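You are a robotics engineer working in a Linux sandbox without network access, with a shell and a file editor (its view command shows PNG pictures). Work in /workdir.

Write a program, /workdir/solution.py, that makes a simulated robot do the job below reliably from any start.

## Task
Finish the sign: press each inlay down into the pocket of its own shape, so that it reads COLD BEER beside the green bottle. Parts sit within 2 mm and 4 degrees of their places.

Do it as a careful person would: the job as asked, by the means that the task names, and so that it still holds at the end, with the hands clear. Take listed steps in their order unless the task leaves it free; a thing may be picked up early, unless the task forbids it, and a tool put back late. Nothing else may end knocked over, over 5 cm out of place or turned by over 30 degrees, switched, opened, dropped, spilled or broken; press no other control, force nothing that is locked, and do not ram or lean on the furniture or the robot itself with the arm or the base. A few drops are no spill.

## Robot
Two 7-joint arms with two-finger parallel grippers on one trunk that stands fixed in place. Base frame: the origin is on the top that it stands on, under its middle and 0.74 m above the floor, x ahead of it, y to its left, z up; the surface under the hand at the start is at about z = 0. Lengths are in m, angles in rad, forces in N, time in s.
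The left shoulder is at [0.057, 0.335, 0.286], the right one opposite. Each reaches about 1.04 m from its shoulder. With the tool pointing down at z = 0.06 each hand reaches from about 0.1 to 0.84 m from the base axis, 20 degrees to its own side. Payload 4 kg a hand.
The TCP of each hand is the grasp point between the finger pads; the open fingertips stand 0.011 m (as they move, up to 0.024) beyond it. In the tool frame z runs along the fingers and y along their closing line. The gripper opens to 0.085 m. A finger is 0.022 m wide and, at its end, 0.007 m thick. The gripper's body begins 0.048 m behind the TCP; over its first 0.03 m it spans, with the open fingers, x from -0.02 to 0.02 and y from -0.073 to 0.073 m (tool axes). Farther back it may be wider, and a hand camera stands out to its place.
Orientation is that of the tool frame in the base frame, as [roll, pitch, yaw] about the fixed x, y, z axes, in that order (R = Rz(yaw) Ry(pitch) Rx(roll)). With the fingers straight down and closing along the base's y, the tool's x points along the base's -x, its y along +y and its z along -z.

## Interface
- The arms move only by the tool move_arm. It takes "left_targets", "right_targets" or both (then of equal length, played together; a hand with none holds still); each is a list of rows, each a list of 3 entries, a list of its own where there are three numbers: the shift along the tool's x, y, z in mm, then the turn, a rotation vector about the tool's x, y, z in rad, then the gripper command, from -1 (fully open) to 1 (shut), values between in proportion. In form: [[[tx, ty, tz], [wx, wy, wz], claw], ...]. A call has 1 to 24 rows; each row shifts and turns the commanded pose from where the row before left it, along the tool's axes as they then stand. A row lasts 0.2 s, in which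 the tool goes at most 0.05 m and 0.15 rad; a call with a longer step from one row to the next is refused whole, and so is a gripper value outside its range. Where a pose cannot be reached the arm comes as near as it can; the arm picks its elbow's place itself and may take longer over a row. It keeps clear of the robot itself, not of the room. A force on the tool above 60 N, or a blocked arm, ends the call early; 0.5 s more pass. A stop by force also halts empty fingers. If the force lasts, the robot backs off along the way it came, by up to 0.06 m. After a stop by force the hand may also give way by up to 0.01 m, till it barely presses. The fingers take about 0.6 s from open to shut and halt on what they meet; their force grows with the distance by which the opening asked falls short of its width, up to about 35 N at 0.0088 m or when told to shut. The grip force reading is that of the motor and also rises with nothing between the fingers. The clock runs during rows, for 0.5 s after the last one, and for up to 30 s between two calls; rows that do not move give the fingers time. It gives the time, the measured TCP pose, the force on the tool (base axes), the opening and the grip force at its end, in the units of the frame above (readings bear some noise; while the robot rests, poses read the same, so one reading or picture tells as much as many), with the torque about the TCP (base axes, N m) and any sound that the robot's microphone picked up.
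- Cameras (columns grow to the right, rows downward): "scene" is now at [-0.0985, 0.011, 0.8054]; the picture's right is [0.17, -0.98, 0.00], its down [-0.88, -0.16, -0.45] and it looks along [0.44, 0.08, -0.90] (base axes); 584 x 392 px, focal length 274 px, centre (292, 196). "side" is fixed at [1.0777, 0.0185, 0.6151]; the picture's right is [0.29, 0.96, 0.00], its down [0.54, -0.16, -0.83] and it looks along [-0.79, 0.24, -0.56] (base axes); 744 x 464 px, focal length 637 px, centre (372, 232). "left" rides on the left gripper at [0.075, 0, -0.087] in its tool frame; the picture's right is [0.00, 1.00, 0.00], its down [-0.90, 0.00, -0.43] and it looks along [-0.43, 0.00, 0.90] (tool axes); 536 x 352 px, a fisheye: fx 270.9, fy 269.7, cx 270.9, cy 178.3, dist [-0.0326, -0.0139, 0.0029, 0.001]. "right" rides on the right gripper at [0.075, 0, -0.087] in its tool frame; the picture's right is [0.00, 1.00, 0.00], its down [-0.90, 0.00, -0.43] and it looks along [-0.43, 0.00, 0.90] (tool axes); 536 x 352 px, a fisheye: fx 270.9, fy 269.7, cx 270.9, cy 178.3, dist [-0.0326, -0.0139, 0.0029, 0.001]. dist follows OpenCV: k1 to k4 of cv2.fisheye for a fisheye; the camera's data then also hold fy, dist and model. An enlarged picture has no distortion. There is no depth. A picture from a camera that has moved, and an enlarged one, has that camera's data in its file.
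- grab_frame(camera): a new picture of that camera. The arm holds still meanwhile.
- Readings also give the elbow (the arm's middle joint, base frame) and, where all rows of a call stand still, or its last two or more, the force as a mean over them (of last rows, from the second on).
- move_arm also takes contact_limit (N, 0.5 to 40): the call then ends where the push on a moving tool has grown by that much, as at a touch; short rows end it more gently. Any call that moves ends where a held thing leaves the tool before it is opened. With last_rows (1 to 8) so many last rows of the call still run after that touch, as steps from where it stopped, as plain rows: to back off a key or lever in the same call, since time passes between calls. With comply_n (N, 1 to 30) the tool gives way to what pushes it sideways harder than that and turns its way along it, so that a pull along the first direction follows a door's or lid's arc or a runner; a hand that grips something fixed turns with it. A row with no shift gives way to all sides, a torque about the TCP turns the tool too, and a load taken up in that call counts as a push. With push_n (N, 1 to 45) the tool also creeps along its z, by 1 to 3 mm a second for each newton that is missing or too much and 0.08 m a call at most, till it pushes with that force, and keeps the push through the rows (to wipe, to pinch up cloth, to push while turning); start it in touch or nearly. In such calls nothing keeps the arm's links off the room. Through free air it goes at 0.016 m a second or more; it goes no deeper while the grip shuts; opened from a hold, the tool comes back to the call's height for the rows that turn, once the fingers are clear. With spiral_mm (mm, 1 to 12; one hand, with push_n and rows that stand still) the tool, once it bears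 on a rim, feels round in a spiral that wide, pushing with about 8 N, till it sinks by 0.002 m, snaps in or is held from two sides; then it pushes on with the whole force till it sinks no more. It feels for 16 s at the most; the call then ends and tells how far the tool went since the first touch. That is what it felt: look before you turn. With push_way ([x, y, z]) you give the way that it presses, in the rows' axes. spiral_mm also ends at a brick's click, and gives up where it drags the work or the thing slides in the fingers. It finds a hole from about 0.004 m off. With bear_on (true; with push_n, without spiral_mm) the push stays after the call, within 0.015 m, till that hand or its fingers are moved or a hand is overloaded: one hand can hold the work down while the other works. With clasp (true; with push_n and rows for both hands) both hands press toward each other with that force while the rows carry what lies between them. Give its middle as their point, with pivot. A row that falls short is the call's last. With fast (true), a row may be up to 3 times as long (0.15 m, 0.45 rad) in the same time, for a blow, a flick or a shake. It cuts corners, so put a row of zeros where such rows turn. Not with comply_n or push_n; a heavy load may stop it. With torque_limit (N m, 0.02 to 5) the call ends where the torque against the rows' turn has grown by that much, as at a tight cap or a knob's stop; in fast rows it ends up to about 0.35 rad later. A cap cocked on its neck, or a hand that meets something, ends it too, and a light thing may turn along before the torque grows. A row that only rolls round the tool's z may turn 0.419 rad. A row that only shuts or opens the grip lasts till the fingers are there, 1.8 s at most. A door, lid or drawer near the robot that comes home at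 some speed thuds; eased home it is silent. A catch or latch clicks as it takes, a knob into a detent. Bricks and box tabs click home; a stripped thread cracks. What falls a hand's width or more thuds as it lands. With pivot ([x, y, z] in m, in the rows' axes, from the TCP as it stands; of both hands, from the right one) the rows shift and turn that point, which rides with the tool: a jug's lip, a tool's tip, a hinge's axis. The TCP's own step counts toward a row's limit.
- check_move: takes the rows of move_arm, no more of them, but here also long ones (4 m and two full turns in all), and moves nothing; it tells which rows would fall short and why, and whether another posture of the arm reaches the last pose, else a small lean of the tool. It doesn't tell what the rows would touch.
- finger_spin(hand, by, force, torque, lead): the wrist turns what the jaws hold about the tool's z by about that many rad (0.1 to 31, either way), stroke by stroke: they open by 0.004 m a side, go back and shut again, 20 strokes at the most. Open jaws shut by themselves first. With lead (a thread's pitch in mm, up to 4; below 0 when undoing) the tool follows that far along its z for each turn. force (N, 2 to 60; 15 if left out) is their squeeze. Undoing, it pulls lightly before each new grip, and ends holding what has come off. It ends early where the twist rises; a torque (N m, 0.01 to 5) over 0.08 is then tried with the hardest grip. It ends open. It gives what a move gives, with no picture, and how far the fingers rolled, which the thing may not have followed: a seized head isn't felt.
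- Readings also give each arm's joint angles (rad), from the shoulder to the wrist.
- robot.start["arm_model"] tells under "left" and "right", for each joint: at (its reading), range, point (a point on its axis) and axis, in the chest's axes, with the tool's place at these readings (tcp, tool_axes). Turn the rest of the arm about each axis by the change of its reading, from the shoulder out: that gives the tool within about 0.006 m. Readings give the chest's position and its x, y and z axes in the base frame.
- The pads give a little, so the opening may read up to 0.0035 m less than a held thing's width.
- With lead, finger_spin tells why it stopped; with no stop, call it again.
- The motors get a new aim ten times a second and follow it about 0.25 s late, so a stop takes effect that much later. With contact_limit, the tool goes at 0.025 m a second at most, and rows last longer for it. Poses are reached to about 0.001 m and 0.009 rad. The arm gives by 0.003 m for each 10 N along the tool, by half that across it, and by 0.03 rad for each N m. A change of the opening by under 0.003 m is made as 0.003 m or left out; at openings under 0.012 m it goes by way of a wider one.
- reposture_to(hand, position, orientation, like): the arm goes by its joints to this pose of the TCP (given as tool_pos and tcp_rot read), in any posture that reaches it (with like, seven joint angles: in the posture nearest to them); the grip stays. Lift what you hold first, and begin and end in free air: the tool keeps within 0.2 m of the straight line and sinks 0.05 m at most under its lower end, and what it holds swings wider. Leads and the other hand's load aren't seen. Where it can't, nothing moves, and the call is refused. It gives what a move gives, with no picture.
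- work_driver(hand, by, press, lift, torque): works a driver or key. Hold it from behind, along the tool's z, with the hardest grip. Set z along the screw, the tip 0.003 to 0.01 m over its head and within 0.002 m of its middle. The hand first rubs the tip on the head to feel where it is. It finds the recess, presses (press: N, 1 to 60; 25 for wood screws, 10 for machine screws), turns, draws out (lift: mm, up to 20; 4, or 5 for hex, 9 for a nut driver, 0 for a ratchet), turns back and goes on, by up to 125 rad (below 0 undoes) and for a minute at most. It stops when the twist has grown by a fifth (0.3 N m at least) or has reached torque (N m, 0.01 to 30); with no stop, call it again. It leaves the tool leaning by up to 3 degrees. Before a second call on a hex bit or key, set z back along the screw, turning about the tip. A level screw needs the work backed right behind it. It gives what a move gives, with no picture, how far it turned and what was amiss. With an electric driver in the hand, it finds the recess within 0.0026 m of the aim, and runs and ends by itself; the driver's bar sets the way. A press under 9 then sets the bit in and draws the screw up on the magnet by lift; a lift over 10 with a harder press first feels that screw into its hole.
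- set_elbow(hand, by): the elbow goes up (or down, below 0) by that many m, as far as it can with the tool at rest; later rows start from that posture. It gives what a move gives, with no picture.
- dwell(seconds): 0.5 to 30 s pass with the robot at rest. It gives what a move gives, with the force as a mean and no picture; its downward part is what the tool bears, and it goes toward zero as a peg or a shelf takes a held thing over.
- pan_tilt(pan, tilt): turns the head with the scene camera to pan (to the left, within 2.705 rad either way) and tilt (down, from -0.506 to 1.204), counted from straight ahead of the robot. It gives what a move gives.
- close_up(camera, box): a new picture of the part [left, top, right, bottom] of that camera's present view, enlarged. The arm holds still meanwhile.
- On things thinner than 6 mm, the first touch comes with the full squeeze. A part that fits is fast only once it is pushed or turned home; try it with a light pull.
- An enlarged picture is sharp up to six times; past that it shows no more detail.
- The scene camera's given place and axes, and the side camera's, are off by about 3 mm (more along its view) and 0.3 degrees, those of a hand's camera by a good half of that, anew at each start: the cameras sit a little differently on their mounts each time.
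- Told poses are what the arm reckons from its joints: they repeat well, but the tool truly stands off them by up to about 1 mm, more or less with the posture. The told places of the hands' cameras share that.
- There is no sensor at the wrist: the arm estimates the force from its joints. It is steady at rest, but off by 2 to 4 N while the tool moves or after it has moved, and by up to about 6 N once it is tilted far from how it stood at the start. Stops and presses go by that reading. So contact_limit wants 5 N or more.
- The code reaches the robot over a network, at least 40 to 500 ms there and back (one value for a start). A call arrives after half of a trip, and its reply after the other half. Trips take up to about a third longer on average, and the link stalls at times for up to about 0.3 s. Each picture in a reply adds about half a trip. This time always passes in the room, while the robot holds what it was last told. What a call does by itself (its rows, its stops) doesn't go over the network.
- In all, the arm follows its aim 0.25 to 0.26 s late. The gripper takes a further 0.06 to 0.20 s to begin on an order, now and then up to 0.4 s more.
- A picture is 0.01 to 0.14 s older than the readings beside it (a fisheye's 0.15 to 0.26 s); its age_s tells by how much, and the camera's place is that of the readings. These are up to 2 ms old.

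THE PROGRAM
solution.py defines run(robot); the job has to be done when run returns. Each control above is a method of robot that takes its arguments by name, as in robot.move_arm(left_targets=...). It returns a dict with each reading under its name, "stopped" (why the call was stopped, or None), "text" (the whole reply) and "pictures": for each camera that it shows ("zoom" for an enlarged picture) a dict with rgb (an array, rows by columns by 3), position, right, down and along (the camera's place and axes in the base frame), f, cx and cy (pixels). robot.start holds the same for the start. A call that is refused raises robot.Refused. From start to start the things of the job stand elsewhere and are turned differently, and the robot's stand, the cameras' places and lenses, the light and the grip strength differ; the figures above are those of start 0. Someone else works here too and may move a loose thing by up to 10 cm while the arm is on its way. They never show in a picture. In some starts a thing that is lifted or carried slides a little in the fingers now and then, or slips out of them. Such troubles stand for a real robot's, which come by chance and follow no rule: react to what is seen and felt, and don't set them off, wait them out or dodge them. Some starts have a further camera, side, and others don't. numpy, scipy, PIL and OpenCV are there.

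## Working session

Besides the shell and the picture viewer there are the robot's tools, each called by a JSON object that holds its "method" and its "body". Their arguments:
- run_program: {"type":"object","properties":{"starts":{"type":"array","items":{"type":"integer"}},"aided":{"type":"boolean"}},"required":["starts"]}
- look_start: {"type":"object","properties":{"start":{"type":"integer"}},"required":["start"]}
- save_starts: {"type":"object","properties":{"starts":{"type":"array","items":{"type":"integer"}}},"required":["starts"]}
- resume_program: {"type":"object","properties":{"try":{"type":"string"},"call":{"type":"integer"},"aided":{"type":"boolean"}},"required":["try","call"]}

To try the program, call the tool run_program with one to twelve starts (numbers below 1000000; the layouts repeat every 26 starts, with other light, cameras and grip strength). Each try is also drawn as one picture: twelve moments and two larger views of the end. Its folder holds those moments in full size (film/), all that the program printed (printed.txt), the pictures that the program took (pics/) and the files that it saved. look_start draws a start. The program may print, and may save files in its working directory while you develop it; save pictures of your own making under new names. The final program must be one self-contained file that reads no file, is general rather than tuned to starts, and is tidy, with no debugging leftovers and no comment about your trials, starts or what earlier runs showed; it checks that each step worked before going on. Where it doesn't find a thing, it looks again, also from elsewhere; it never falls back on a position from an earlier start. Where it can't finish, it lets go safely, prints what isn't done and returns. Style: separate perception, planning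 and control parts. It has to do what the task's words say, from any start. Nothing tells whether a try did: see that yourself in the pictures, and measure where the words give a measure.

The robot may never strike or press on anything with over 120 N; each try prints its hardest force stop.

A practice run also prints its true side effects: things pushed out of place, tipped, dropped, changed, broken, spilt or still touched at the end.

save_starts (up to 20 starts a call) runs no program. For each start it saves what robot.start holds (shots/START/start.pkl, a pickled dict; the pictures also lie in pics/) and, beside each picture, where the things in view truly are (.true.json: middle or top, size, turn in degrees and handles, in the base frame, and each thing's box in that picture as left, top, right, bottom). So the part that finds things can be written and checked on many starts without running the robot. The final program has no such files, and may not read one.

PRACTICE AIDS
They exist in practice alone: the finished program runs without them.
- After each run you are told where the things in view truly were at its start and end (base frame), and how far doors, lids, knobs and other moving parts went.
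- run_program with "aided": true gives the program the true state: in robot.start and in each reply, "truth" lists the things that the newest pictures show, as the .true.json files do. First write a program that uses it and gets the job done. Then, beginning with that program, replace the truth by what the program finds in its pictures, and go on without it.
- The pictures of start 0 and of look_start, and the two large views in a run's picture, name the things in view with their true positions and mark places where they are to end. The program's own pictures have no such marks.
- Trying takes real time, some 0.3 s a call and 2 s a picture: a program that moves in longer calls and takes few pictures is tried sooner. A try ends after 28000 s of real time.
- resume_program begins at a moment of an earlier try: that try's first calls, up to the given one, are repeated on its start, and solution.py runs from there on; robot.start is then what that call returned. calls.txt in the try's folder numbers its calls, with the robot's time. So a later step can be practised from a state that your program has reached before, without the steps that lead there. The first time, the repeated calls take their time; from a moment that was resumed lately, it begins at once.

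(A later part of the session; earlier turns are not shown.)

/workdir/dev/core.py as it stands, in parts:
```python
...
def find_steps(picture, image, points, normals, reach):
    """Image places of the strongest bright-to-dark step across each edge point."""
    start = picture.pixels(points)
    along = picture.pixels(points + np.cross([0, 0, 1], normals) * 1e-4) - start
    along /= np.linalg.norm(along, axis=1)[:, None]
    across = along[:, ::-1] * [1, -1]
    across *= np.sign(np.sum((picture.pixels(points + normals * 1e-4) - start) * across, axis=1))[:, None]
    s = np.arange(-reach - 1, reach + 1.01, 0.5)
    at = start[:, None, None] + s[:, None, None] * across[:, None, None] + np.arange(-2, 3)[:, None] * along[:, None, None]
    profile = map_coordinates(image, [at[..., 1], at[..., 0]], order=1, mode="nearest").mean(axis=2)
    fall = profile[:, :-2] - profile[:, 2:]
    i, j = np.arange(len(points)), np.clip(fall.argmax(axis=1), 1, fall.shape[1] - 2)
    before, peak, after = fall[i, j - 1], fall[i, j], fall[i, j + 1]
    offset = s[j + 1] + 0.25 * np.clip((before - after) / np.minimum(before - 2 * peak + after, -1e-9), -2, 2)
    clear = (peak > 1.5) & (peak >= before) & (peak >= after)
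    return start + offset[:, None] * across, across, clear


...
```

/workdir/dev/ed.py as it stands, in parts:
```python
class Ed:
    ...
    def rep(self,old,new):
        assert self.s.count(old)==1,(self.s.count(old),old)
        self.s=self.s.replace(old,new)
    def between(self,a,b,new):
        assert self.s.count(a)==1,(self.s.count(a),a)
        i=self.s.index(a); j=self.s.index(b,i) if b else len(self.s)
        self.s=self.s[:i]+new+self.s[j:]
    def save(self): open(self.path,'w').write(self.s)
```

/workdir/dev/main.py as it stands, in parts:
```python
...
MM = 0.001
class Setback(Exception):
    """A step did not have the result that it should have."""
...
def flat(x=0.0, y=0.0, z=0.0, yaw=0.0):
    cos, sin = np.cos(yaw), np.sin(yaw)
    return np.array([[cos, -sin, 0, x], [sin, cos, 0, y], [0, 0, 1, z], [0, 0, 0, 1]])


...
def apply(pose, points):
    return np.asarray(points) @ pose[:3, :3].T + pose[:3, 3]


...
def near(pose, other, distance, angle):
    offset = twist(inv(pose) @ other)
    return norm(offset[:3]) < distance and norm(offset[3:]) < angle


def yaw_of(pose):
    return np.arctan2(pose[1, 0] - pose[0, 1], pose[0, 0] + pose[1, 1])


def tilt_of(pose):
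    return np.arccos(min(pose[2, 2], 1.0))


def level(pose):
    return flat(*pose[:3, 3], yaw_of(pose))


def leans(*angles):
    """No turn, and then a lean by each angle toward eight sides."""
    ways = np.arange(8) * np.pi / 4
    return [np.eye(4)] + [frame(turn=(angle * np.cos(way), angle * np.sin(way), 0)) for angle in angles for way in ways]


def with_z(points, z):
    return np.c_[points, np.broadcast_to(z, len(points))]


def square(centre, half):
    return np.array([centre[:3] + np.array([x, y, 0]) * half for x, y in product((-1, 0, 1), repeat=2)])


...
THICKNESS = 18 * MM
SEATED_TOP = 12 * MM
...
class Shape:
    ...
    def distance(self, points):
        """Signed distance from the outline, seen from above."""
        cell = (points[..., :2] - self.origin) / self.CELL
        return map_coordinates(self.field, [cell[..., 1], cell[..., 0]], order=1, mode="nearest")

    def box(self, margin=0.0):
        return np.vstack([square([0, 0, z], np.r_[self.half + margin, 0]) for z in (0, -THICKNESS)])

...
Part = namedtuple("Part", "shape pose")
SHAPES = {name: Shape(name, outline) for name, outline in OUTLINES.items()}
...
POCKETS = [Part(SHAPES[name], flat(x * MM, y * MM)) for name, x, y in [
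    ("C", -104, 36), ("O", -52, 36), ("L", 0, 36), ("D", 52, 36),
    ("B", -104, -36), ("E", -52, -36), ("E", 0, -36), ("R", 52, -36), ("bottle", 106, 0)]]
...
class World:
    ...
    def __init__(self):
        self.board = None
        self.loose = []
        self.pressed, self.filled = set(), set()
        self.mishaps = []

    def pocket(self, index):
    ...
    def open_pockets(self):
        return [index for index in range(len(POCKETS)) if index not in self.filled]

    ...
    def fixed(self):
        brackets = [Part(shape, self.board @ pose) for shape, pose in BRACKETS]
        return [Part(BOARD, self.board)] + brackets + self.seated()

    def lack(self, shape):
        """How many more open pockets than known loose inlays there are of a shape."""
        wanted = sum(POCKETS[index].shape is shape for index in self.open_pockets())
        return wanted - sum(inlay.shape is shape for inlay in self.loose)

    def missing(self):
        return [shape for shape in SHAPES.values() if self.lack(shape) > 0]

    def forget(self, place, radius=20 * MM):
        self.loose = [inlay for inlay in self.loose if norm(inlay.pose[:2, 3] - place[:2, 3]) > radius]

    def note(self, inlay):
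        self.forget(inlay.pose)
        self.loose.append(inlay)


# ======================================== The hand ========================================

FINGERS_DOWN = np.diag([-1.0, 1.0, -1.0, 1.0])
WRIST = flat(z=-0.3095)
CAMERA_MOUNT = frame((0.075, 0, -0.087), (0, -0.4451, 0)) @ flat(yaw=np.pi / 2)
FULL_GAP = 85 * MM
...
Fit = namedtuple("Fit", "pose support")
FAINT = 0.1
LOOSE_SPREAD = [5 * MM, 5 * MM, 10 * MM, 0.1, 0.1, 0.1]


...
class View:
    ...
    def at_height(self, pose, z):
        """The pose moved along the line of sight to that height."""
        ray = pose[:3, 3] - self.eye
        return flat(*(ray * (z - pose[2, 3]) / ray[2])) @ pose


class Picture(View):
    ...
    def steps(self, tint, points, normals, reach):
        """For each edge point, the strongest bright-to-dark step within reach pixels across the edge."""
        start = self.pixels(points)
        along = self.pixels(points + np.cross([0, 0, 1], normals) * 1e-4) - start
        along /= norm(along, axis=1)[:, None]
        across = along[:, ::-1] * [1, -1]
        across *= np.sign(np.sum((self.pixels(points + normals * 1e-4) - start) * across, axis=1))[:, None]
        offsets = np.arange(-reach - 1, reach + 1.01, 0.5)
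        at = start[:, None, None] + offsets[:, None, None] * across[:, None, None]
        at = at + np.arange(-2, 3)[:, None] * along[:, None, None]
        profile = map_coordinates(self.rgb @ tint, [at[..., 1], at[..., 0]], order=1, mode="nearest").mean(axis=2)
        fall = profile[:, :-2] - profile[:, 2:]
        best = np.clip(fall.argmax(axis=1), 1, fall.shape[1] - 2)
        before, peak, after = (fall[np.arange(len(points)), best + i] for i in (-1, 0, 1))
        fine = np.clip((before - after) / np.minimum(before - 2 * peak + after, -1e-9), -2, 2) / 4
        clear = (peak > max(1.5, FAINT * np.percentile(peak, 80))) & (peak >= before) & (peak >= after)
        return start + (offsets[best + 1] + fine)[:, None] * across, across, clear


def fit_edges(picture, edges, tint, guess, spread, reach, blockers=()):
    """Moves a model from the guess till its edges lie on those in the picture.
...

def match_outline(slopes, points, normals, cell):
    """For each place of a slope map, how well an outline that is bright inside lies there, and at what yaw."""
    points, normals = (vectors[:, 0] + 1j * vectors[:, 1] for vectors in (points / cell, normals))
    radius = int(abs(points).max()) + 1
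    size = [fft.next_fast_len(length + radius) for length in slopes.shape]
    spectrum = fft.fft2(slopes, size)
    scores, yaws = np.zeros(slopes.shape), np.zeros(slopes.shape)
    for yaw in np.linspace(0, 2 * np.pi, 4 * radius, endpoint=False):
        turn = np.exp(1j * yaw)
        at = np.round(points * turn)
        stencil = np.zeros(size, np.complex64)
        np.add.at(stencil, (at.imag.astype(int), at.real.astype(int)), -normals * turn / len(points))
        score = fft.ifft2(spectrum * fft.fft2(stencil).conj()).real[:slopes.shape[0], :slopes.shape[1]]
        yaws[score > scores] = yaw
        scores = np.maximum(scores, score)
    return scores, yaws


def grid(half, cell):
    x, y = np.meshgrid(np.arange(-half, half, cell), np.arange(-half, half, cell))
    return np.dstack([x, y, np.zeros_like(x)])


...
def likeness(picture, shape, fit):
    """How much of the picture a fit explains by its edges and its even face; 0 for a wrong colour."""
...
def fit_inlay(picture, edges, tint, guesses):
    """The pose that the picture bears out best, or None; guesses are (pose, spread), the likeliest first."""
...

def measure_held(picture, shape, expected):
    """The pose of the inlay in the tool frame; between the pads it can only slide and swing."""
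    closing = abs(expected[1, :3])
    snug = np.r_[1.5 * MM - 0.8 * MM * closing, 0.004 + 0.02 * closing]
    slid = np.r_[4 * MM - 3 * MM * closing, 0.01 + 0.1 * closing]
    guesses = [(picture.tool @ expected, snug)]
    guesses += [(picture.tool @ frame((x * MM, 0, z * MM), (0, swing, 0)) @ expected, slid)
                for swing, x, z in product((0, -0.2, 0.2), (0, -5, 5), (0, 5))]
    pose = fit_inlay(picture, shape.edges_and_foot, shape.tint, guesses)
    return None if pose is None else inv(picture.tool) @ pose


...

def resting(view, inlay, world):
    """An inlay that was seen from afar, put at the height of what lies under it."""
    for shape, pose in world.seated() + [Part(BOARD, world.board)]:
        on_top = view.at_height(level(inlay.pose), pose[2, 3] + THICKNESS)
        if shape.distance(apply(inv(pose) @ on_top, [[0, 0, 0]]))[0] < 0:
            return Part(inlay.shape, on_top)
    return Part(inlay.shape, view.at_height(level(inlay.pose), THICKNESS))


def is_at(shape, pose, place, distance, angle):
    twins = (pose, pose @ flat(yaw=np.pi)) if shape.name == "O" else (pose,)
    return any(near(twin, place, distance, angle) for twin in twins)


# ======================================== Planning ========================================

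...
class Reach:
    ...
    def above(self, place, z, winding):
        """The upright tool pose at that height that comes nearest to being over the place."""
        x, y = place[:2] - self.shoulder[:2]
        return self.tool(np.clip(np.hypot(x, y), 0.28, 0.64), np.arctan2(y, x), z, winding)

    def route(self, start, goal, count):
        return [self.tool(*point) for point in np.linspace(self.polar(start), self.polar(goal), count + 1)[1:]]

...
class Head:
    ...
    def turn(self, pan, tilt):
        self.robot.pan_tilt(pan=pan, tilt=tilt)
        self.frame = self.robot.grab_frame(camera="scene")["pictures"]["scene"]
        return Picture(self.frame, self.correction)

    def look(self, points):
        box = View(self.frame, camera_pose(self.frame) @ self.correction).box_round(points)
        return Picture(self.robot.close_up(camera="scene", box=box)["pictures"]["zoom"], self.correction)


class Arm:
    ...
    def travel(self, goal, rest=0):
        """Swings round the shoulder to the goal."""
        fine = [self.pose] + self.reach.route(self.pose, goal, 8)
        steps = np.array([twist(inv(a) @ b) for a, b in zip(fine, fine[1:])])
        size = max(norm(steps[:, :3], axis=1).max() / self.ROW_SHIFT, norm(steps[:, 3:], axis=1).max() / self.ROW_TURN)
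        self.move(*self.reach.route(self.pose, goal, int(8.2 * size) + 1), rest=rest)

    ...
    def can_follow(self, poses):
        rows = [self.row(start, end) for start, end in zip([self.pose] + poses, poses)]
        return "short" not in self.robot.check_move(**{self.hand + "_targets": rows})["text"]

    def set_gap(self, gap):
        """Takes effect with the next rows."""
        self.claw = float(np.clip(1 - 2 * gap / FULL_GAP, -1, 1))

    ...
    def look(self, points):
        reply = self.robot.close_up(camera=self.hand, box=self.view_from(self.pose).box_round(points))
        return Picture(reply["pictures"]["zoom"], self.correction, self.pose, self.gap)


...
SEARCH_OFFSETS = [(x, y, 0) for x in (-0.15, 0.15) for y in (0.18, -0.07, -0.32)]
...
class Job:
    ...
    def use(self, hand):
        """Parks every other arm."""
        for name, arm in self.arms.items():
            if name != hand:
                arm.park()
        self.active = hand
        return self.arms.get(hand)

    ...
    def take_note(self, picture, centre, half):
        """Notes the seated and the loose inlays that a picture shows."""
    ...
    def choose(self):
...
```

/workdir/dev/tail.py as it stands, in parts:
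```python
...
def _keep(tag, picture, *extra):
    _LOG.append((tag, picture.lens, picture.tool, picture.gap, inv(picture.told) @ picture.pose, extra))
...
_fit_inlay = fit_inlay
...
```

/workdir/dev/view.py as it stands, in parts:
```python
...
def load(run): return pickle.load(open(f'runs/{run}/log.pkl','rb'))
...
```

```bash
cd /workdir; sed -n 800,1200p dev/main.py; cat dev/tail.py; cat dev/exp3.py; cat dev/mk.sh
```

```text
        self.inlay, self.index, self.grasp = plan.inlay, plan.pocket, plan.grasp
        self.shape = plan.inlay.shape
        self.pocket = world.pocket(plan.pocket)
        self.held = None

    def approach(self):
        """Looks at the inlay from close by; False if it lies so differently that it needs a new plan."""
        expected = self.inlay.pose
        self.arm.set_gap(opening(self.inlay, self.grasp, self.world))
        self.arm.travel(look_pose(expected, self.grasp), rest=3)
        picture = self.arm.look(apply(expected, self.shape.box(15 * MM)))
        self.world.forget(expected)
        for inlay in find_inlays(picture, expected, norm(self.shape.half) + 15 * MM, 1.5 * MM):
            pose = measure_loose(picture, inlay)
            if pose is not None and norm(pose[:2, 3] - expected[:2, 3]) < 30 * MM:
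                if is_at(inlay.shape, pose, expected, 30 * MM, 1.0) and not near(pose, expected, 30 * MM, 1.0):
                    pose = pose @ flat(yaw=np.pi)
                self.inlay = Part(inlay.shape, pose)
                self.world.note(self.inlay)
                return inlay.shape is self.shape and near(pose, expected, 10 * MM, 0.1)
        raise Setback(f"the {self.shape.name} is not where it was seen")

    def pick(self):
        arm, grip = self.arm, self.inlay.pose @ self.grasp.tool
        arm.set_gap(opening(self.inlay, self.grasp, self.world))
        arm.move(self.inlay.pose @ raised(self.grasp.tool, 16 * MM), rest=1)
        arm.move(grip, contact_limit=10)
        if not near(arm.pose, grip, 2.5 * MM, 0.03):
            raise Setback(f"the fingers did not get down beside the {self.shape.name}")
        arm.grip(0)
        self.world.forget(self.inlay.pose)
        kept = twist(inv(arm.pose) @ grip) * [1, 0, 1, 0, 1, 0]
        self.held = frame(kept[:3], kept[3:]) @ inv(self.grasp.tool)
        self.check_grip()
        lowest = apply(self.inlay.pose, self.shape.box())[:, 2].min()
        arm.move(raised(arm.pose, max(CARRY_TOP - THICKNESS - lowest, 20 * MM)), stride=15 * MM)

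    def holding(self):
        return self.held is not None and abs(self.arm.gap - self.grasp.width) < 4 * MM

    def check_grip(self):
        if not self.holding():
            raise Setback(f"the {self.shape.name} is not in the fingers")

    def look_at_held(self, also=np.empty((0, 3))):
        self.check_grip()
        picture = self.arm.look(np.vstack([apply(self.arm.pose @ self.held, self.shape.box(6 * MM)), also]))
        held = measure_held(picture, self.shape, self.held)
        if held is None:
            raise Setback(f"the {self.shape.name} can't be made out in the fingers")
        self.held = held
        return picture

    def tool_for(self, top):
        """The tool pose that puts the inlay square to the pocket, its top that far above the board."""
        return raised(self.pocket, top) @ inv(self.held)

    def top(self):
        return (inv(self.pocket) @ self.arm.pose @ self.held)[2, 3]

    def sight_pocket(self):
        arm, seated = self.arm, self.world.seated()
        arm.travel(viewing_pose(arm.view_from, arm.reach, Part(self.shape, self.held), self.pocket, seated), rest=3)
        picture = self.look_at_held(also=apply(self.pocket, self.shape.box(5 * MM)[:9]))
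        pocket = measure_pocket(picture, self.shape, self.pocket, seated + [Part(self.shape, arm.pose @ self.held)])
        if pocket is None:
            raise Setback(f"the pocket for the {self.shape.name} can't be made out")
        self.pocket = pocket

    def line_up(self):
        hover = THICKNESS + self.HOVER
        self.arm.move(self.tool_for(CARRY_TOP - THICKNESS), self.tool_for(hover + 4 * MM), stride=15 * MM, rest=3)
        self.look_at_held()
        for _ in range(5):
            self.arm.move(self.tool_for(hover), rest=2)
            error = twist(inv(self.pocket) @ self.arm.pose @ self.held)
            if norm(error[:2]) + abs(error[5]) * norm(self.shape.half) < 0.3 * MM:
                break

    def grip_depth(self):
        """How far the fingertips reach down the inlay's sides."""
        tips = [[x, 0, fingertip(self.grasp.width)] for x in (-PAD_HALF_WIDTH, PAD_HALF_WIDTH)]
        return -apply(inv(self.held), tips)[:, 2].min()

    def regrip(self):
        """Lets the inlay settle in its pocket and takes it anew, with the fingertips clear of the board."""
        self.arm.grip(self.grasp.width + 6 * MM)
        self.held = inv(self.grasp.tool)
        self.arm.move(self.tool_for(SEATED_TOP), rest=1)
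        self.arm.grip(0)

    def push_in(self):
        """Lowers the inlay, feels for the pocket if it bears on the rim, and presses it home."""
        arm, lowest = self.arm, max(SEATED_TOP, self.grip_depth())
        arm.press(self.TOUCH)
        self.check_grip()
        if self.top() > lowest + 2 * MM:
            down = arm.pose[:3, :3].T @ [0, 0, -1]
            arm.play([], rest=4, push_n=self.TOUCH, spiral_mm=2.5, push_way=down.tolist())
        if self.top() > lowest + 3 * MM:
            return False
        if lowest > SEATED_TOP:
            self.regrip()
        self.check_grip()
        arm.press(self.PRESS)
        return self.top() < SEATED_TOP + 1.5 * MM

    def insert(self):
        for _ in range(3):
            self.sight_pocket()
            self.line_up()
            if self.push_in():
                return
            self.arm.lift(CARRY_TOP - THICKNESS - self.top())
        raise Setback(f"the {self.shape.name} does not go into its pocket")

    def let_go(self):
        self.arm.grip(self.grasp.width + 6 * MM)
        self.held = None
        self.arm.move(raised(self.arm.pose, LOOK_HEIGHT), stride=20 * MM, rest=3)

    def check_seat(self):
        seat = raised(self.pocket, SEATED_TOP)
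        picture = self.arm.look(apply(seat, self.shape.box(8 * MM)))
        pose = measure_loose(picture, Part(self.shape, seat))
        if pose is None or not near(pose, seat, 4 * MM, 0.05) or pose[2, 3] > seat[2, 3] + 2.5 * MM:
            raise Setback(f"the {self.shape.name} does not sit in its pocket")
        self.world.pressed.add(self.index)
        self.world.filled.add(self.index)

    def run(self):
        if self.approach():
            self.pick()
            self.insert()
            self.let_go()
            self.check_seat()

    def withdraw(self):
        """After a setback: puts a held inlay back where it came from and lifts the open hand clear."""
        arm = self.arm
        self.world.mishaps.append((self.shape, (arm.pose @ inv(self.grasp.tool))[:3, 3]))
        try:
            if self.holding():
                back = self.inlay.pose @ inv(self.held)
                over = raised(back, CARRY_TOP - THICKNESS)
                arm.lift(over[2, 3] - arm.pose[2, 3])
                arm.travel(over)
                arm.play(arm.rows([back], 10 * MM), contact_limit=7)
        except Setback as setback:
            print(setback)
        if arm.claw == 1:
            arm.grip(arm.gap + 6 * MM)
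        arm.lift(0.1 - arm.pose[2, 3])


# ======================================== The job ========================================

HEAD_POSES = [(0.15, 1.15), (-0.5, 1.05), (0.7, 1.05)]
SEARCH_OFFSETS = [(x, y, 0) for x in (-0.15, 0.15) for y in (0.18, -0.07, -0.32)]
MOST_ROUNDS = 25


class Job:
    def __init__(self, robot):
        self.head = Head(robot)
        self.arms = {hand: Arm(robot, hand) for hand in ("left", "right")}
        self.active = None
        self.world = World()
        self.failures = Counter()
        self.troubles = (Setback, robot.Refused)

    def use(self, hand):
        """Parks every other arm."""
        for name, arm in self.arms.items():
            if name != hand:
                arm.park()
        self.active = hand
        return self.arms.get(hand)

    def locate_board(self):
        """Finds the board with the head, and calibrates all three cameras on it."""
        self.use(None)
        for pan, tilt in HEAD_POSES:
            overview = self.head.turn(pan, tilt)
            rough = find_board(overview, (0.35, 0, THICKNESS), 0.6, [0.01, 0.01, 1e-4, 1e-4, 1e-4, 0.05])
            if rough is not None:
                break
        else:
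            raise Setback("the board is not in sight")
        for hand in self.arms:
            self.world.board = self.calibrate(self.use(hand), rough)
        self.head.correction = inv(overview.told) @ self.world.board @ inv(rough) @ overview.pose

    def calibrate(self, arm, board):
        sightings = []
        for winding in (-1.6, -4.7, -3.1, -0.8):
            arm.travel(arm.reach.above(board[:3, 3], 0.11, winding), rest=3)
            picture = arm.look(apply(board, BOARD.box(-10 * MM)))
            pose = find_board(picture, board[:3, 3], 0.17, [0.01, 0.01, 0.005, 0.01, 0.01, 0.05])
            if pose is not None:
                sightings.append((picture, pose))
            if len(sightings) == 2:
                board, arm.correction = solve_mount(sightings)
                return board
        raise Setback(f"the {arm.hand} camera does not find the board")

    def take_note(self, picture, centre, half):
        """Notes the seated and the loose inlays that a picture shows."""
        world, loose = self.world, []
        for inlay in find_inlays(picture, flat(*centre[:2], THICKNESS), half, 2 * MM):
            sunk = picture.at_height(inlay.pose, THICKNESS + SEATED_TOP)
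            seats = {index for index in world.pressed
                     if POCKETS[index].shape is inlay.shape and is_at(inlay.shape, sunk, world.seat(index), 4 * MM, 0.1)}
            world.filled |= seats
            loose += [] if seats else [inlay]
        for inlay in loose:
            world.note(resting(picture, inlay, world))

    def survey(self):
        """Looks over the table with the hands out of the way, and closer where the count doesn't come out."""
        self.use(None)
        world, centre = self.world, self.world.board[:3, 3]
        world.loose, world.filled = [], set()
        self.take_note(self.head.look(square(centre, [0.3, 0.42, 0])), centre, 0.42)
        for shape, pose in [inlay for inlay in world.loose if world.lack(inlay.shape) < 0]:
            world.forget(pose)
            self.take_note(self.head.look(square(pose[:3, 3], [0.1, 0.1, 0])), pose[:3, 3], norm(shape.half) + 0.02)
        for shape, spot in reversed(world.mishaps):
            if world.lack(shape) > 0:
                picture, place = self.head.look(square(spot, [0.1, 0.1, 0])), flat(*spot[:2], 2 * THICKNESS)
                pose = find_leaning(picture, place, 0.09, shape, world.loose + world.seated())
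                if pose is not None:
                    world.note(Part(shape, pose))

    def search(self):
        """Looks for missing inlays with the hands' cameras, from all round the board."""
        centre = self.world.board[:3, 3]
        for hand, offset in product(self.arms, SEARCH_OFFSETS):
            arm, spot = self.arms[hand], centre + offset
            vantage = arm.reach.above(centre + np.multiply(offset, 0.6), 0.24, -np.pi)
            if self.world.missing() and self.use(hand).can_follow(arm.reach.route(arm.pose, vantage, 8)):
                arm.set_gap(FULL_GAP)
                arm.travel(vantage, rest=3)
                self.take_note(arm.look(square(spot, [0.2, 0.2, 0])), spot, 0.2)

    def choose(self):
        reaches = {hand: arm.reach for hand, arm in self.arms.items()}
        for plan in rank_plans(self.world, reaches, self.active, self.failures)[:60]:
            arm = self.use(plan.hand)
            look, grip, over, seat = stations(plan, self.world)
            there, back = arm.reach.route(arm.pose, look, 7), arm.reach.route(look, over, 7)
            if arm.can_follow(there + [grip, look] + back + [seat]):
                return plan
        return None

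    def place(self, plan):
        transfer = Transfer(self.arms[plan.hand], plan, self.world)
        try:
            transfer.run()
        except self.troubles:
            self.failures[plan.hand, plan.grasp.key] += 1
            transfer.withdraw()
            raise

    def work_round(self):
        """Places all inlays that can be found; False if there was none to place."""
        if self.world.board is None:
            self.locate_board()
        self.survey()
        if not self.world.open_pockets():
            return False
        plan = self.choose() or self.search() or self.choose()
        if plan is None:
            return False
        while plan is not None:
            self.place(plan)
            plan = self.choose()
        return True

    def run(self):
        for _ in range(MOST_ROUNDS):
            try:
                if not self.work_round():
                    break
            except self.troubles as trouble:
                print(trouble)
        for arm in self.arms.values():
            try:
                arm.park()
            except self.troubles as trouble:
                print(trouble)


def run(robot):
    job = Job(robot)
    job.run()
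    left = [POCKETS[index].shape.name for index in job.world.open_pockets()]
    print("Not done: " + ", ".join(left) if left else "All inlays are in their pockets.")


# ---- development logging ----
import pickle as _pk, time as _tm
np.set_printoptions(precision=2, suppress=True, linewidth=200)
_LOG = []; _ST = {}
def _keep(tag, picture, *extra):
    _LOG.append((tag, picture.lens, picture.tool, picture.gap, inv(picture.told) @ picture.pose, extra))
def _mm(T): 
    t = twist(T); return np.r_[t[:3] / MM, t[3:] * 1000].round(1)
_fit_inlay = fit_inlay
def fit_inlay(picture, edges, tint, guesses):
    pose = _fit_inlay(picture, edges, tint, guesses); guess, spread = guesses[0]; shape = edges.__self__
    f = fit_edges(picture, edges, tint, guess if pose is None else pose, spread, 0.5 * MM)
    _keep('inlay', picture, shape.name, guess, pose, spread)
    print('   fit', shape.name, None if pose is None else _mm(inv(guess) @ pose), 'sup %.2f' % f.support, '#%d' % (len(_LOG) - 1))
    return pose
_measure_pocket = measure_pocket
def measure_pocket(picture, shape, guess, blockers):
    pose = _measure_pocket(picture, shape, guess, blockers)
    f = fit_edges(picture, shape.pocket_edges, POCKET_TINT, guess if pose is None else pose, [2 * MM, 2 * MM, MM, 0.003, 0.003, 0.005], 0.5 * MM, blockers)
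    _keep('pocket', picture, shape.name, guess, pose, [(s.name, p) for s, p in blockers])
    print('   pocket', shape.name, None if pose is None else _mm(inv(guess) @ pose), 'sup %.2f' % f.support, '#%d' % (len(_LOG) - 1))
    return pose
_find_inlays = find_inlays
def find_inlays(picture, plane, half, cell, *a):
    found = _find_inlays(picture, plane, half, cell, *a)
    if not a: _keep('find', picture, plane, half, cell)
    if (half > 0.1 or not found) and not a: print('   found', [(s.name, *(p[:3, 3] / MM).round().astype(int).tolist(), round(np.degrees(yaw_of(p)))) for s, p in found])
    return found
_find_leaning = find_leaning
def find_leaning(picture, place, half, shape, known):
    pose = _find_leaning(picture, place, half, shape, known)
    _keep('lean', picture, shape.name, place, pose, half, [(s.name, p) for s, p in known])
    print('   leaning', shape.name, None if pose is None else (_mm(pose)[:3], 'tilt %.2f' % tilt_of(pose)), '#%d' % (len(_LOG) - 1))
    return pose
_solve_mount = solve_mount
def solve_mount(s):
    b, m = _solve_mount(s)
    for p, pose in s: _keep('cal', p, pose)
    print('mount', _mm(m), 'board', _mm(b), [_mm(inv(b) @ p.told @ m @ inv(p.pose) @ pose) for p, pose in s]); return b, m
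_read = Arm.read
def _rd(self, reply):
    _read(self, reply); self.reply = reply; _ST['clock'] = reply.get('clock')
    extra = [l for l in reply['text'].split('\n') if l and not l.startswith(('left_', 'right_', 'chest', 'head', 'clock')) and 'joints allow' not in l and 'as much as was asked' not in l]
    if extra: print('   !!', reply.get('clock'), extra)
Arm.read = _rd
def _wrap(cls, name, after):
    f = getattr(cls, name)
    def g(self, *a, **k):
        r = f(self, *a, **k); after(self, r, *a); return r
    setattr(cls, name, g)
def _err(t): return _mm(inv(t.pocket) @ t.arm.pose @ t.held)
_wrap(Job, 'choose', lambda s, p: p and print('PLAN t=%.0f' % _ST['clock'], p.hand, p.grasp.key, 'cost %.1f' % p.grasp.cost, 'at', (p.inlay.pose[:3, 3] / MM).round(), 'tilt %.2f' % tilt_of(p.inlay.pose), 'room %.1f' % (finger_room(p.inlay, p.grasp, s.world) / MM)))
_wrap(Arm, 'can_follow', lambda s, r, *a: r or print('   no route', s.hand))
_wrap(Transfer, 'line_up', lambda s, r: (_ST.update(t=s), print('   lined', _err(s), 'held', _mm(s.held @ s.grasp.tool))))
_wrap(Arm, 'press', lambda s, r, h: 't' in _ST and _ST['t'].held is not None and print('   press', h, _err(_ST['t']), 'F', s.reply[s.hand + '_contact_force'], 'gap', s.gap))
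_cm = Arm.can_follow
_run = run
def run(robot):
    t = _tm.process_time()
    check = _ST['check'] = robot.check_move
    def loud(**k):
        r = check(**k)
        if 'short' in r['text']: print('   check:', r['text'][:300].replace('\n', ' | '))
        return r
    try: robot.check_move = loud
    except Exception as e: print(e)
    try: _run(robot)
    finally:
        _pk.dump(_LOG, open('log.pkl', 'wb')); print('clock', _ST['clock'], 'cpu %.0f' % (_tm.process_time() - t))

_dropped = Counter(); _rng = None
_sight = Transfer.sight_pocket
def _drop(self):
    global _rng
    if _rng is None: _rng = np.random.default_rng(int(abs(self.inlay.pose[0, 3]) * 1e4) // 20)
    if _dropped[self.index] == 0:
        _dropped[self.index] += 1
        arm, w = self.arm, self.world
        for _ in range(200):
            if w.filled and _rng.random() < 0.5:
                s = w.seat(list(w.filled)[_rng.integers(len(w.filled))]); a = _rng.uniform(0, 6.28)
                p = s[:2, 3] + _rng.uniform(0.02, 0.038) * np.array([np.cos(a), np.sin(a)])
            else:
                k = _rng.integers(len(BOARD.points)); p = apply(w.board, with_z(BOARD.points + BOARD.normals * _rng.uniform(-0.002, 0.016), 0))[k, :2]
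            tool = flat(*p, CARRY_TOP, yaw_of(self.pocket) + _rng.uniform(-0.8, 0.8)) @ inv(self.held)
            if arm.reach.strain(tool) < 0.5 and arm.can_follow(arm.reach.route(arm.pose, tool, 8)): break
        arm.travel(tool, rest=1)
        print('DROP', self.shape.name, (p / MM).round())
        arm.grip(self.grasp.width + 12 * MM); arm.move(raised(arm.pose, 0.03)); arm.grip(0)
        raise Setback('dropped on purpose')
    _sight(self)
Transfer.sight_pocket = _drop
MOST_ROUNDS = 40
#!/bin/bash
cd /workdir; cat dev/main.py dev/tail.py > solution.py; python3 -c "import solution"
```

```bash
cd /workdir; cp dev/main.py dev/main_v2.py; cp dev/main.py solution.py; cat dev/ed.py; cat dev/view.py; cat dev/sum.sh; cat dev/t6.py; python3 - <<'E'
import json,glob
f=sorted(glob.glob('shots/*/pics/*scene.true.json'))[0]
print(f); print(json.dumps(json.load(open(f)))[:1500])
E
```

```text
class Ed:
    def __init__(self,path): self.path=path; self.s=open(path).read()
    def rep(self,old,new):
        assert self.s.count(old)==1,(self.s.count(old),old)
        self.s=self.s.replace(old,new)
    def between(self,a,b,new):
        assert self.s.count(a)==1,(self.s.count(a),a)
        i=self.s.index(a); j=self.s.index(b,i) if b else len(self.s)
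        self.s=self.s[:i]+new+self.s[j:]
    def save(self): open(self.path,'w').write(self.s)
import sys,pickle; sys.path.insert(0,'dev')
from main import *
np.set_printoptions(precision=2,suppress=True,linewidth=200)
def load(run): return pickle.load(open(f'runs/{run}/log.pkl','rb'))
def pic_of(e): return Picture(e[1],e[4],e[2],e[3])
def misses(pic,edges,tint,pose,blockers=(),reach=0.8*MM):
    local,normals=edges(apply(inv(pose),pic.eye)); P=apply(pose,local)
    seen=pic.sees(P,blockers)
    pixel=np.median(apply(inv(pic.pose),P)[:,2])/pic.lens['f']
    found,across,clear=pic.steps(tint,P,normals@pose[:3,:3].T,max(2,np.ceil(reach/pixel)))
    return pic.pixels(P),np.sum((found-pic.pixels(P))*across,axis=1)*pixel,clear,seen,pixel,local,normals
def draw(e,label=''):
    pic=pic_of(e); im=np.zeros((536,536,3),np.uint8); src=e[1]['rgb'][:,:536,::-1]; im[:src.shape[0],:src.shape[1]]=src
    if e[0] in('inlay','pocket'):
        name,guess,pose=e[5][:3]; sh=SHAPES[name]
        T=guess if pose is None else pose
        if e[0]=='inlay': q,m,c,s,px,_,_=misses(pic,sh.edges,sh.tint,T)
        else: q,m,c,s,px,_,_=misses(pic,sh.pocket_edges,POCKET_TINT,T,[Part(SHAPES[n],p) for n,p in e[5][3]])
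        for a,mm,cc in zip(q[s],m[s],c[s]):
            col=(255,0,255) if not cc else (0,255,0) if abs(mm)<max(.2*MM,px*.7) else (0,0,255) if mm>0 else (255,128,0)
            cv2.circle(im,tuple(np.int32(a*16)),20,col,-1,cv2.LINE_AA,4)
        label+=' '+name+(' FAIL' if pose is None else '')
    cv2.putText(im,label+' '+e[0],(5,20),0,0.6,(255,255,255)); return im
def sheet(ims,cols=3,out='m1.png'):
    ims=ims+[np.zeros_like(ims[0])]*(-len(ims)%cols)
    cv2.imwrite(out,np.vstack([np.hstack(ims[i:i+cols]) for i in range(0,len(ims),cols)]))
if __name__=='__main__':
    L=load(sys.argv[1])
    if len(sys.argv)==2: print([(i,e[0],e[5][0] if isinstance(e[5][0],str) else '') for i,e in enumerate(L)])
    else: sheet([draw(L[int(i)],i) for i in sys.argv[2:]])
#!/bin/bash
# usage: sum.sh RUNPREFIX
for d in runs/$1_start*; do echo "== $d  noroute $(grep -c 'no route' $d/printed.txt)"; grep -vE "^   (check|no route|lined|press|found \[\()|^mount|sup (1.00|0.9|0.8|0.7)|^PLAN" $d/printed.txt | cut -c1-230; grep PLAN $d/printed.txt | awk '{printf "%s:%s%s%s ", substr($3,1,1), $4,$5,$8}' | tr -d "('," ; echo; done
import sys,pickle,json,time,glob; sys.path.insert(0,'dev')
from main import *
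np.set_printoptions(precision=2,suppress=True,linewidth=200)
reaches={'left':Reach([.06,.33,.2858]),'right':Reach([.06,-.33,.2858])}
for s in range(1,13):
    L=pickle.load(open(f'runs/007_start{s}/log.pkl','rb'))
    w=World(); w.board=flat(.285,.13,.018,np.pi/2)
    pic=Picture(L['all'],np.eye(4)); t=time.time()
    F=find_inlays(pic,flat(.285,.13,.018),.42,.002); t=time.time()-t
    for th in L['truth']:
        if 'inlay' in th['name']:
            n='bottle' if 'bottle' in th['name'] else th['name'][7].upper()
            w.loose.append(Part(SHAPES[n],flat(*th['centre'][:2],.018,np.radians(th['yaw']))))
    ok=sum(any(f.shape is i.shape and is_at(i.shape,f.pose,i.pose,.012,.05) for f in F) for i in w.loose)
    out=[];act=None; t2=time.time()
    while w.loose:
        P=rank_plans(w,reaches,act,Counter())
        if not P: out.append('STUCK'); break
        p=P[0]; act=p.hand
        out.append('%s%s%d/%.1f/%d'%(p.inlay.shape.name[0],p.hand[0],p.grasp.key[1],p.grasp.cost-1.5*p.grasp.key[1],finger_room(p.inlay,p.grasp,w)/MM))
        w.forget(p.inlay.pose); w.filled.add(p.pocket)
    print(s,len(F),ok,'%.1f %.1f'%(t,time.time()-t2),' '.join(out))
shots/0/pics/000_scene.true.json
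{"time_s": 0.0, "things": [{"name": "letter-c inlay", "centre": [0.441, 0.232, 0.009], "size": [0.038, 0.048, 0.018], "yaw": 100.0, "tilt": 0, "foot_top_z": [0.0, 0.018], "box": [250, 144, 262, 158]}, {"name": "letter-o inlay", "centre": [0.13, -0.121, 0.009], "size": [0.038, 0.048, 0.018], "yaw": -149.0, "tilt": 0, "foot_top_z": [0.0, 0.018], "box": [340, 246, 359, 263]}, {"name": "letter-l inlay", "centre": [0.52, 0.311, 0.009], "size": [0.038, 0.048, 0.018], "yaw": 1.0, "tilt": 0, "foot_top_z": [0.0, 0.018], "box": [232, 126, 248, 137]}, {"name": "letter-d inlay", "centre": [0.471, -0.124, 0.009], "size": [0.038, 0.048, 0.018], "yaw": -55.0, "tilt": 0, "foot_top_z": [0.0, 0.018], "box": [350, 152, 365, 167]}, {"name": "letter-b inlay", "centre": [0.443, 0.314, 0.009], "size": [0.038, 0.048, 0.018], "yaw": -107.0, "tilt": 0, "foot_top_z": [0.0, 0.018], "box": [225, 139, 241, 155]}, {"name": "letter-e inlay", "centre": [0.451, 0.065, 0.009], "size": [0.038, 0.048, 0.018], "yaw": -164.0, "tilt": 0, "foot_top_z": [0.0, 0.018], "box": [296, 149, 311, 162]}, {"name": "letter-e inlay", "centre": [0.434, 0.15, 0.009], "size": [0.038, 0.048, 0.018], "yaw": 101.0, "tilt": 0, "foot_top_z": [0.0, 0.018], "box": [273, 149, 284, 164]}, {"name": "letter-r inlay", "centre": [0.319, -0.094, 0.009], "size": [0.038, 0.048, 0.018], "yaw": -93.0, "tilt": 0, "foot_top_z": [0.0, 0.018], "box": [338, 187, 353, 205]}, {"name": "bottle-shaped inlay", "centre": [0.259, 0.317, 0.009], "size": [0.034,
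```

```bash
cd /workdir/dev; python3 - <<'E'
from ed import Ed
e=Ed('main.py')
e.rep('''FAINT = 0.1
LOOSE_SPREAD = [5 * MM, 5 * MM, 10 * MM, 0.1, 0.1, 0.1]
''','''FLAT_SPREAD = [5 * MM, 5 * MM, 2 * MM, 0.01, 0.01, 0.1]
LOOSE_SPREAD = [5 * MM, 5 * MM, 10 * MM, 0.1, 0.1, 0.1]
''')
e.rep("clear = (peak > max(1.5, FAINT * np.percentile(peak, 80))) & (peak >= before)","clear = (peak > 1.5) & (peak >= before)")
e.between('def match_outline','def grid','''def match_outline(slopes, points, normals, warp):
    """For each cell of a slope map, how well an outline that is bright inside lies there, and at what yaw.

    warp is the 2 x 2 matrix that takes the outline's plane to the map.
    """
    radius = int(norm(points, axis=1).max() * norm(warp, 2)) + 1
    size = [fft.next_fast_len(length + radius) for length in slopes.shape]
    spectrum = fft.fft2(slopes, size)
    scores, yaws = np.zeros(slopes.shape), np.zeros(slopes.shape)
    for yaw in np.linspace(0, 2 * np.pi, 4 * radius, endpoint=False):
        placing = warp @ flat(yaw=yaw)[:2, :2]
        columns, rows = np.int32(np.round(placing @ points.T))
        outward = normals @ inv(placing) @ [1, 1j]
        stencil = np.zeros(size, np.complex64)
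        np.add.at(stencil, (rows, columns), np.complex64(-outward / abs(outward) / len(points)))
        score = fft.ifft2(spectrum * fft.fft2(stencil).conj()).real[:slopes.shape[0], :slopes.shape[1]]
        yaws[score > scores] = yaw
        scores = np.maximum(scores, score)
    return scores, yaws


''')
e.rep("points, normals, cell)\n    peak","points, normals, np.eye(2) / cell)\n    peak")
e.between('def find_inlays','def fit_inlay','''def find_inlays(picture, centre, half, attitudes, spread):
    """The inlays whose top is within half of the centre, about at its height, and leans about like an attitude."""
    cell = 2 * MM
    places, ray = grid(half, cell) + centre, picture.eye - centre
    maps = []
    for shape in SHAPES.values():
        slopes = picture.slopes(shape.tint, places)
        for attitude in attitudes:
            warp = (attitude[:2, :2] - np.outer(ray[:2] / ray[2], attitude[2, :2])) / cell
            maps.append((shape, attitude, *match_outline(slopes, shape.points, shape.normals, warp)))
    promise = np.max([(scores - 0.72) * len(shape.points) for shape, _, scores, _ in maps], axis=0)
    found = []
    while promise.max() > 0:
        spot = norm(places - places[np.unravel_index(promise.argmax(), promise.shape)], axis=-1) < 5 * MM
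        promise[spot] = 0
        ranked = sorted(maps, key=lambda entry: -entry[2][spot].max())[:8]
        readings = []
        for (shape, attitude, scores, yaws), flip in product(ranked, (0, np.pi)):
            best = scores[spot].argmax()
            if scores[spot][best] > ranked[0][2][spot].max() - 0.12:
                guess = flat(*places[spot][best]) @ attitude @ flat(yaw=yaws[spot][best] + flip)
                fit = fit_edges(picture, shape.edges, shape.tint, guess, spread, 3 * MM)
                readings.append((likeness(picture, shape, fit), Part(shape, fit.pose)))
        merit, inlay = max(readings, key=lambda reading: reading[0])
        if merit > 0:
            found.append(inlay)
            local = apply(inv(picture.at_height(inlay.pose, centre[2])), places)
            promise[inlay.shape.distance(local) < 14 * MM] = 0
    return found


''')
e.between('def fit_inlay','def measure_held','''def fit_inlay(picture, edges, tint, guesses, least_support):
    """The pose that the picture bears out best, or None; guesses are (pose, spread), the likeliest first."""
    best = Fit(None, least_support - 0.05)
    for guess, spread in guesses:
        if best.support < 0.85:
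            fit = fit_edges(picture, edges, tint, guess, spread, 3 * MM)
            best = fit if fit.support > best.support + 0.05 else best
    return best.pose


def measure_loose(picture, inlay):
    """The full pose of an inlay that may lie on something or lean against it, or None."""
    guesses = [(picture.at_height(inlay.pose, inlay.pose[2, 3] + dz) @ lean, LOOSE_SPREAD)
               for lean, dz in product(leans(0.25), (0, 9 * MM, -9 * MM))]
    pose = fit_inlay(picture, inlay.shape.edges, inlay.shape.tint, guesses, 0.78)
    return level(pose) if pose is not None and tilt_of(pose) < 0.05 else pose


def find_close(picture, centre, half, attitudes):
    """The inlays in a hand camera's picture, each with its full pose."""
    found = find_inlays(picture, centre, half, attitudes, LOOSE_SPREAD)
    measured = [Part(inlay.shape, measure_loose(picture, inlay)) for inlay in found]
    return [inlay for inlay in measured if inlay.pose is not None]


''')
e.rep("shape.edges_and_foot, shape.tint, guesses)","shape.edges_and_foot, shape.tint, guesses, 0.6)")
e.between('def resting','def is_at','')
e.between("        for inlay in find_inlays(picture, expected,","        raise Setback(f\"the {self.shape.name} is not where",'''        attitude = flat(*-expected[:3, 3]) @ expected
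        for shape, pose in find_close(picture, expected[:3, 3], norm(self.shape.half) + 15 * MM, [attitude]):
            if norm(pose[:2, 3] - expected[:2, 3]) < 20 * MM:
                self.inlay = Part(shape, nearest_twin(shape, pose, expected))
                self.world.note(self.inlay)
                return shape is self.shape and near(self.inlay.pose, expected, 10 * MM, 0.1)
''')
e.between('def is_at','# ======================================== Planning','''def nearest_twin(shape, pose, like):
    """The O looks the same after half a turn."""
    turned = shape.name == "O" and pose[:3, 0] @ like[:3, 0] < 0
    return pose @ flat(yaw=np.pi) if turned else pose


''')
e.rep("        self.world.mishaps.append((self.shape, (arm.pose @ inv(self.grasp.tool))[:3, 3]))\n","")
e.rep("        self.mishaps = []\n","")
e.between("    def missing(self):","    def forget",'''    def missing(self):
        return [shape for shape in SHAPES.values() if self.lack(shape) > 0]

    def crowded(self, inlay):
        """Whether a loose inlay may lie on the board or on another one."""
        outline = apply(inlay.pose, with_z(inlay.shape.rim_points, 0))
        others = [part for part in self.loose + self.fixed() if part is not inlay]
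        return any(shape.distance(apply(inv(pose), outline)).min() < 3 * MM for shape, pose in others)

    def buried(self, index):
        """Whether a loose inlay lies on the one in that pocket and may hide it."""
        seat = self.seat(index)[:3, 3]
        return any(pose[2, 3] > seat[2] and norm(pose[:2, 3] - seat[:2]) < norm(shape.half) + 25 * MM
                   for shape, pose in self.loose)

''')
e.between("    def take_note","    def choose",'''    def take_note(self, picture, inlays):
        """Sorts the inlays that a picture shows into seated and loose ones."""
        world = self.world
        for shape, pose in inlays:
            sunk = picture.at_height(pose, THICKNESS + SEATED_TOP)
            seats = {index for index in world.pressed if POCKETS[index].shape is shape
                     and near(nearest_twin(shape, sunk, world.seat(index)), world.seat(index), 4 * MM, 0.1)}
            world.filled |= seats
            if not seats:
                world.note(Part(shape, pose))
        world.filled |= {index for index in world.pressed
                         if world.buried(index) and world.lack(POCKETS[index].shape) > 0}

    def inspect(self, spot):
        """Looks at a spot with the camera of the hand that gets nearest, for inlays that need not lie flat."""
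        centre = np.r_[spot[:2], THICKNESS + SEATED_TOP]
        vantages = [(hand, arm.reach.above(centre, 0.2, -np.pi)) for hand, arm in self.arms.items()]
        for hand, vantage in sorted(vantages, key=lambda entry: norm(entry[1][:2, 3] - centre[:2])):
            arm = self.use(hand)
            if arm.can_follow(arm.reach.route(arm.pose, vantage, 8)):
                arm.set_gap(FULL_GAP)
                arm.travel(vantage, rest=3)
                picture = arm.look(square(centre, INSPECTED))
                self.take_note(picture, find_close(picture, centre, INSPECTED, leans(0.3, 0.6)))
                return

    def survey(self):
        """Looks over the table with the head, and with the hands where that leaves doubt."""
        self.use(None)
        world, centre = self.world, self.world.board[:3, 3]
        world.loose, world.filled = [], set()
        picture = self.head.look(square(centre, np.array([0.3, 0.42, 0])))
        self.take_note(picture, find_inlays(picture, centre, 0.42, leans(), FLAT_SPREAD))
        for inlay in [inlay for inlay in world.loose if world.crowded(inlay)]:
            if any(inlay is known for known in world.loose):
                world.forget(inlay.pose)
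                self.inspect(inlay.pose[:3, 3])
        for offset in SEARCH_OFFSETS:
            if world.missing():
                self.inspect(centre[:2] + offset)

''')
e.rep('''SEARCH_OFFSETS = [(x, y, 0) for x in (-0.15, 0.15) for y in (0.18, -0.07, -0.32)]
''','''SEARCH_OFFSETS = sorted(product((-0.22, -0.075, 0.075, 0.22), np.arange(-0.45, 0.31, 0.15)), key=norm)
INSPECTED = 0.115
''')
e.between("        if not self.world.open_pockets():\n            return False","        if plan is None:\n            return False",'''        plan = self.choose()
''')
e.rep('''def square(centre, half):
    return np.array([centre[:3] + np.array([x, y, 0]) * half for x, y in product((-1, 0, 1), repeat=2)])''','''def square(centre, half):
    """Nine points that span a level square, or a rectangle if half is a pair."""
    return centre + with_z(np.array(list(product((-1, 0, 1), repeat=2))) * half, 0)''')
e.rep("np.r_[self.half + margin, 0])","self.half + margin)")
e.rep("np.array([0.3, 0.42, 0])","(0.3, 0.42)")
e.save()

t=Ed('tail.py')
t.rep('''def fit_inlay(picture, edges, tint, guesses):
    pose = _fit_inlay(picture, edges, tint, guesses);''','''def fit_inlay(picture, edges, tint, guesses, least):
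    pose = _fit_inlay(picture, edges, tint, guesses, least);''')
t.rep('''    _keep('inlay', picture, shape.name, guess, pose, spread)
''','''    if _ST.get('quiet'): return pose
    _keep('inlay', picture, shape.name, guess, pose, spread)
''')
t.between('_find_inlays = find_inlays','_solve_mount =','''def _show(found): return [(s.name, *(p[:3, 3] / MM).round().astype(int).tolist(), round(np.degrees(yaw_of(p))), round(float(tilt_of(p)), 2)) for s, p in found]
_find_inlays = find_inlays
def find_inlays(picture, centre, half, attitudes, spread):
    found = _find_inlays(picture, centre, half, attitudes, spread)
    _keep('find', picture, centre, half, attitudes, spread, [(s.name, p) for s, p in found], _ST.get('truth'))
    if half > 0.1 or not found: print('   found #%d' % (len(_LOG) - 1), _show(found))
    return found
_find_close = find_close
def find_close(picture, centre, half, attitudes):
    _ST['quiet'] = len(attitudes) > 1; t = _tm.process_time()
    found = _find_close(picture, centre, half, attitudes)
    if _ST.pop('quiet'): print('   INSPECT', (centre / MM).round(), _show(found), 'cpu %.0f' % (_tm.process_time() - t))
    return found
''')
t.rep('''    try: robot.check_move = loud
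''','''    close = robot.close_up
    def closeup(**k):
        r = close(**k); _ST['truth'] = r.get('truth'); return r
    try: robot.check_move = loud; robot.close_up = closeup
''')
t.save()
E
cd ..; sed -i "s/find_inlays(pic,flat(.285,.13,.018),.42,.002)/find_inlays(pic,np.array([.285,.13,.018]),.42,leans(),FLAT_SPREAD)/; s/is_at(i.shape,f.pose,i.pose,.012,.05)/near(nearest_twin(i.shape,f.pose,i.pose),i.pose,.012,.05)/" dev/t6.py; python3 dev/t6.py
```

```text
1 9 9 2.5 0.6 Cl0/0.0/11 Ol0/0.0/11 El0/0.0/11 El0/0.0/11 Rl0/0.0/11 br0/0.0/11 Dr0/0.0/8 Br0/0.0/11 Ll1/0.0/11
2 9 9 2.8 0.6 Cl0/0.0/11 Ol0/0.0/11 Ll0/0.0/11 El0/0.0/11 El0/0.0/11 Rl0/0.0/11 Bl0/0.0/6 br0/0.0/9 Dr0/0.0/11
3 9 9 2.4 0.6 Cl0/0.0/11 Ol0/0.0/9 Ll0/0.0/11 Bl0/0.0/11 El0/0.0/11 El0/0.0/11 Rl0/0.0/11 Dr0/0.0/11 br0/0.0/11
4 9 9 2.5 0.6 Ol0/0.0/10 Ll0/0.0/11 Bl0/0.0/11 El0/0.0/11 El0/0.0/11 Rl0/0.0/11 Cl0/0.0/11 Dr0/0.0/11 br0/0.0/11
5 9 8 2.4 0.6 Cl0/0.0/11 Ol0/0.0/11 Ll0/0.0/11 Bl0/0.0/11 El0/0.0/11 El0/0.0/11 Dr0/0.0/11 br0/0.0/11 Rr1/0.0/11
6 9 9 2.4 0.6 Cl0/0.0/11 Ol0/0.0/11 Ll0/0.0/11 Bl0/0.0/11 El0/0.0/11 El0/0.0/11 Rl0/0.0/11 Dr0/0.0/11 br0/0.0/11
7 9 9 2.6 0.6 Cl0/0.0/11 Ll0/0.0/11 Bl0/0.0/11 El0/0.0/11 El0/0.0/11 Rl0/0.0/11 Ol0/0.0/11 Dr0/0.0/11 br0/0.0/11
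8 9 8 2.7 0.6 Cl0/0.0/11 Ol0/0.0/11 Ll0/0.0/11 Bl0/0.0/11 El0/0.0/11 El0/0.0/11 Rl0/0.0/11 Dr0/0.0/11 br0/0.0/11
9 9 9 2.7 0.6 Cl0/0.0/11 Ol0/0.0/11 Ll0/0.0/11 Bl0/0.0/11 El0/0.0/11 El0/0.0/11 Rl0/0.0/11 br0/0.0/11 Dr0/0.0/11
10 9 9 2.5 0.6 Cl0/0.0/11 Ol0/0.0/11 Ll0/0.0/11 El0/0.0/11 El0/0.0/11 Rl0/0.0/11 Bl0/0.0/11 Dr0/0.0/11 br0/0.0/11
11 9 9 2.4 0.7 Cl0/0.0/11 Ol0/0.0/11 Ll0/0.0/11 Bl0/0.0/11 El0/0.0/11 El0/0.0/11 Rl0/0.0/11 Dr0/0.0/11 br0/0.0/11
12 9 9 3.0 0.6 Cl0/0.0/11 Ol0/0.0/11 Ll0/0.0/11 El0/0.0/11 El0/0.0/11 Rl0/0.0/11 Dr0/0.0/11 br1/0.0/11 Br0/0.0/11
```

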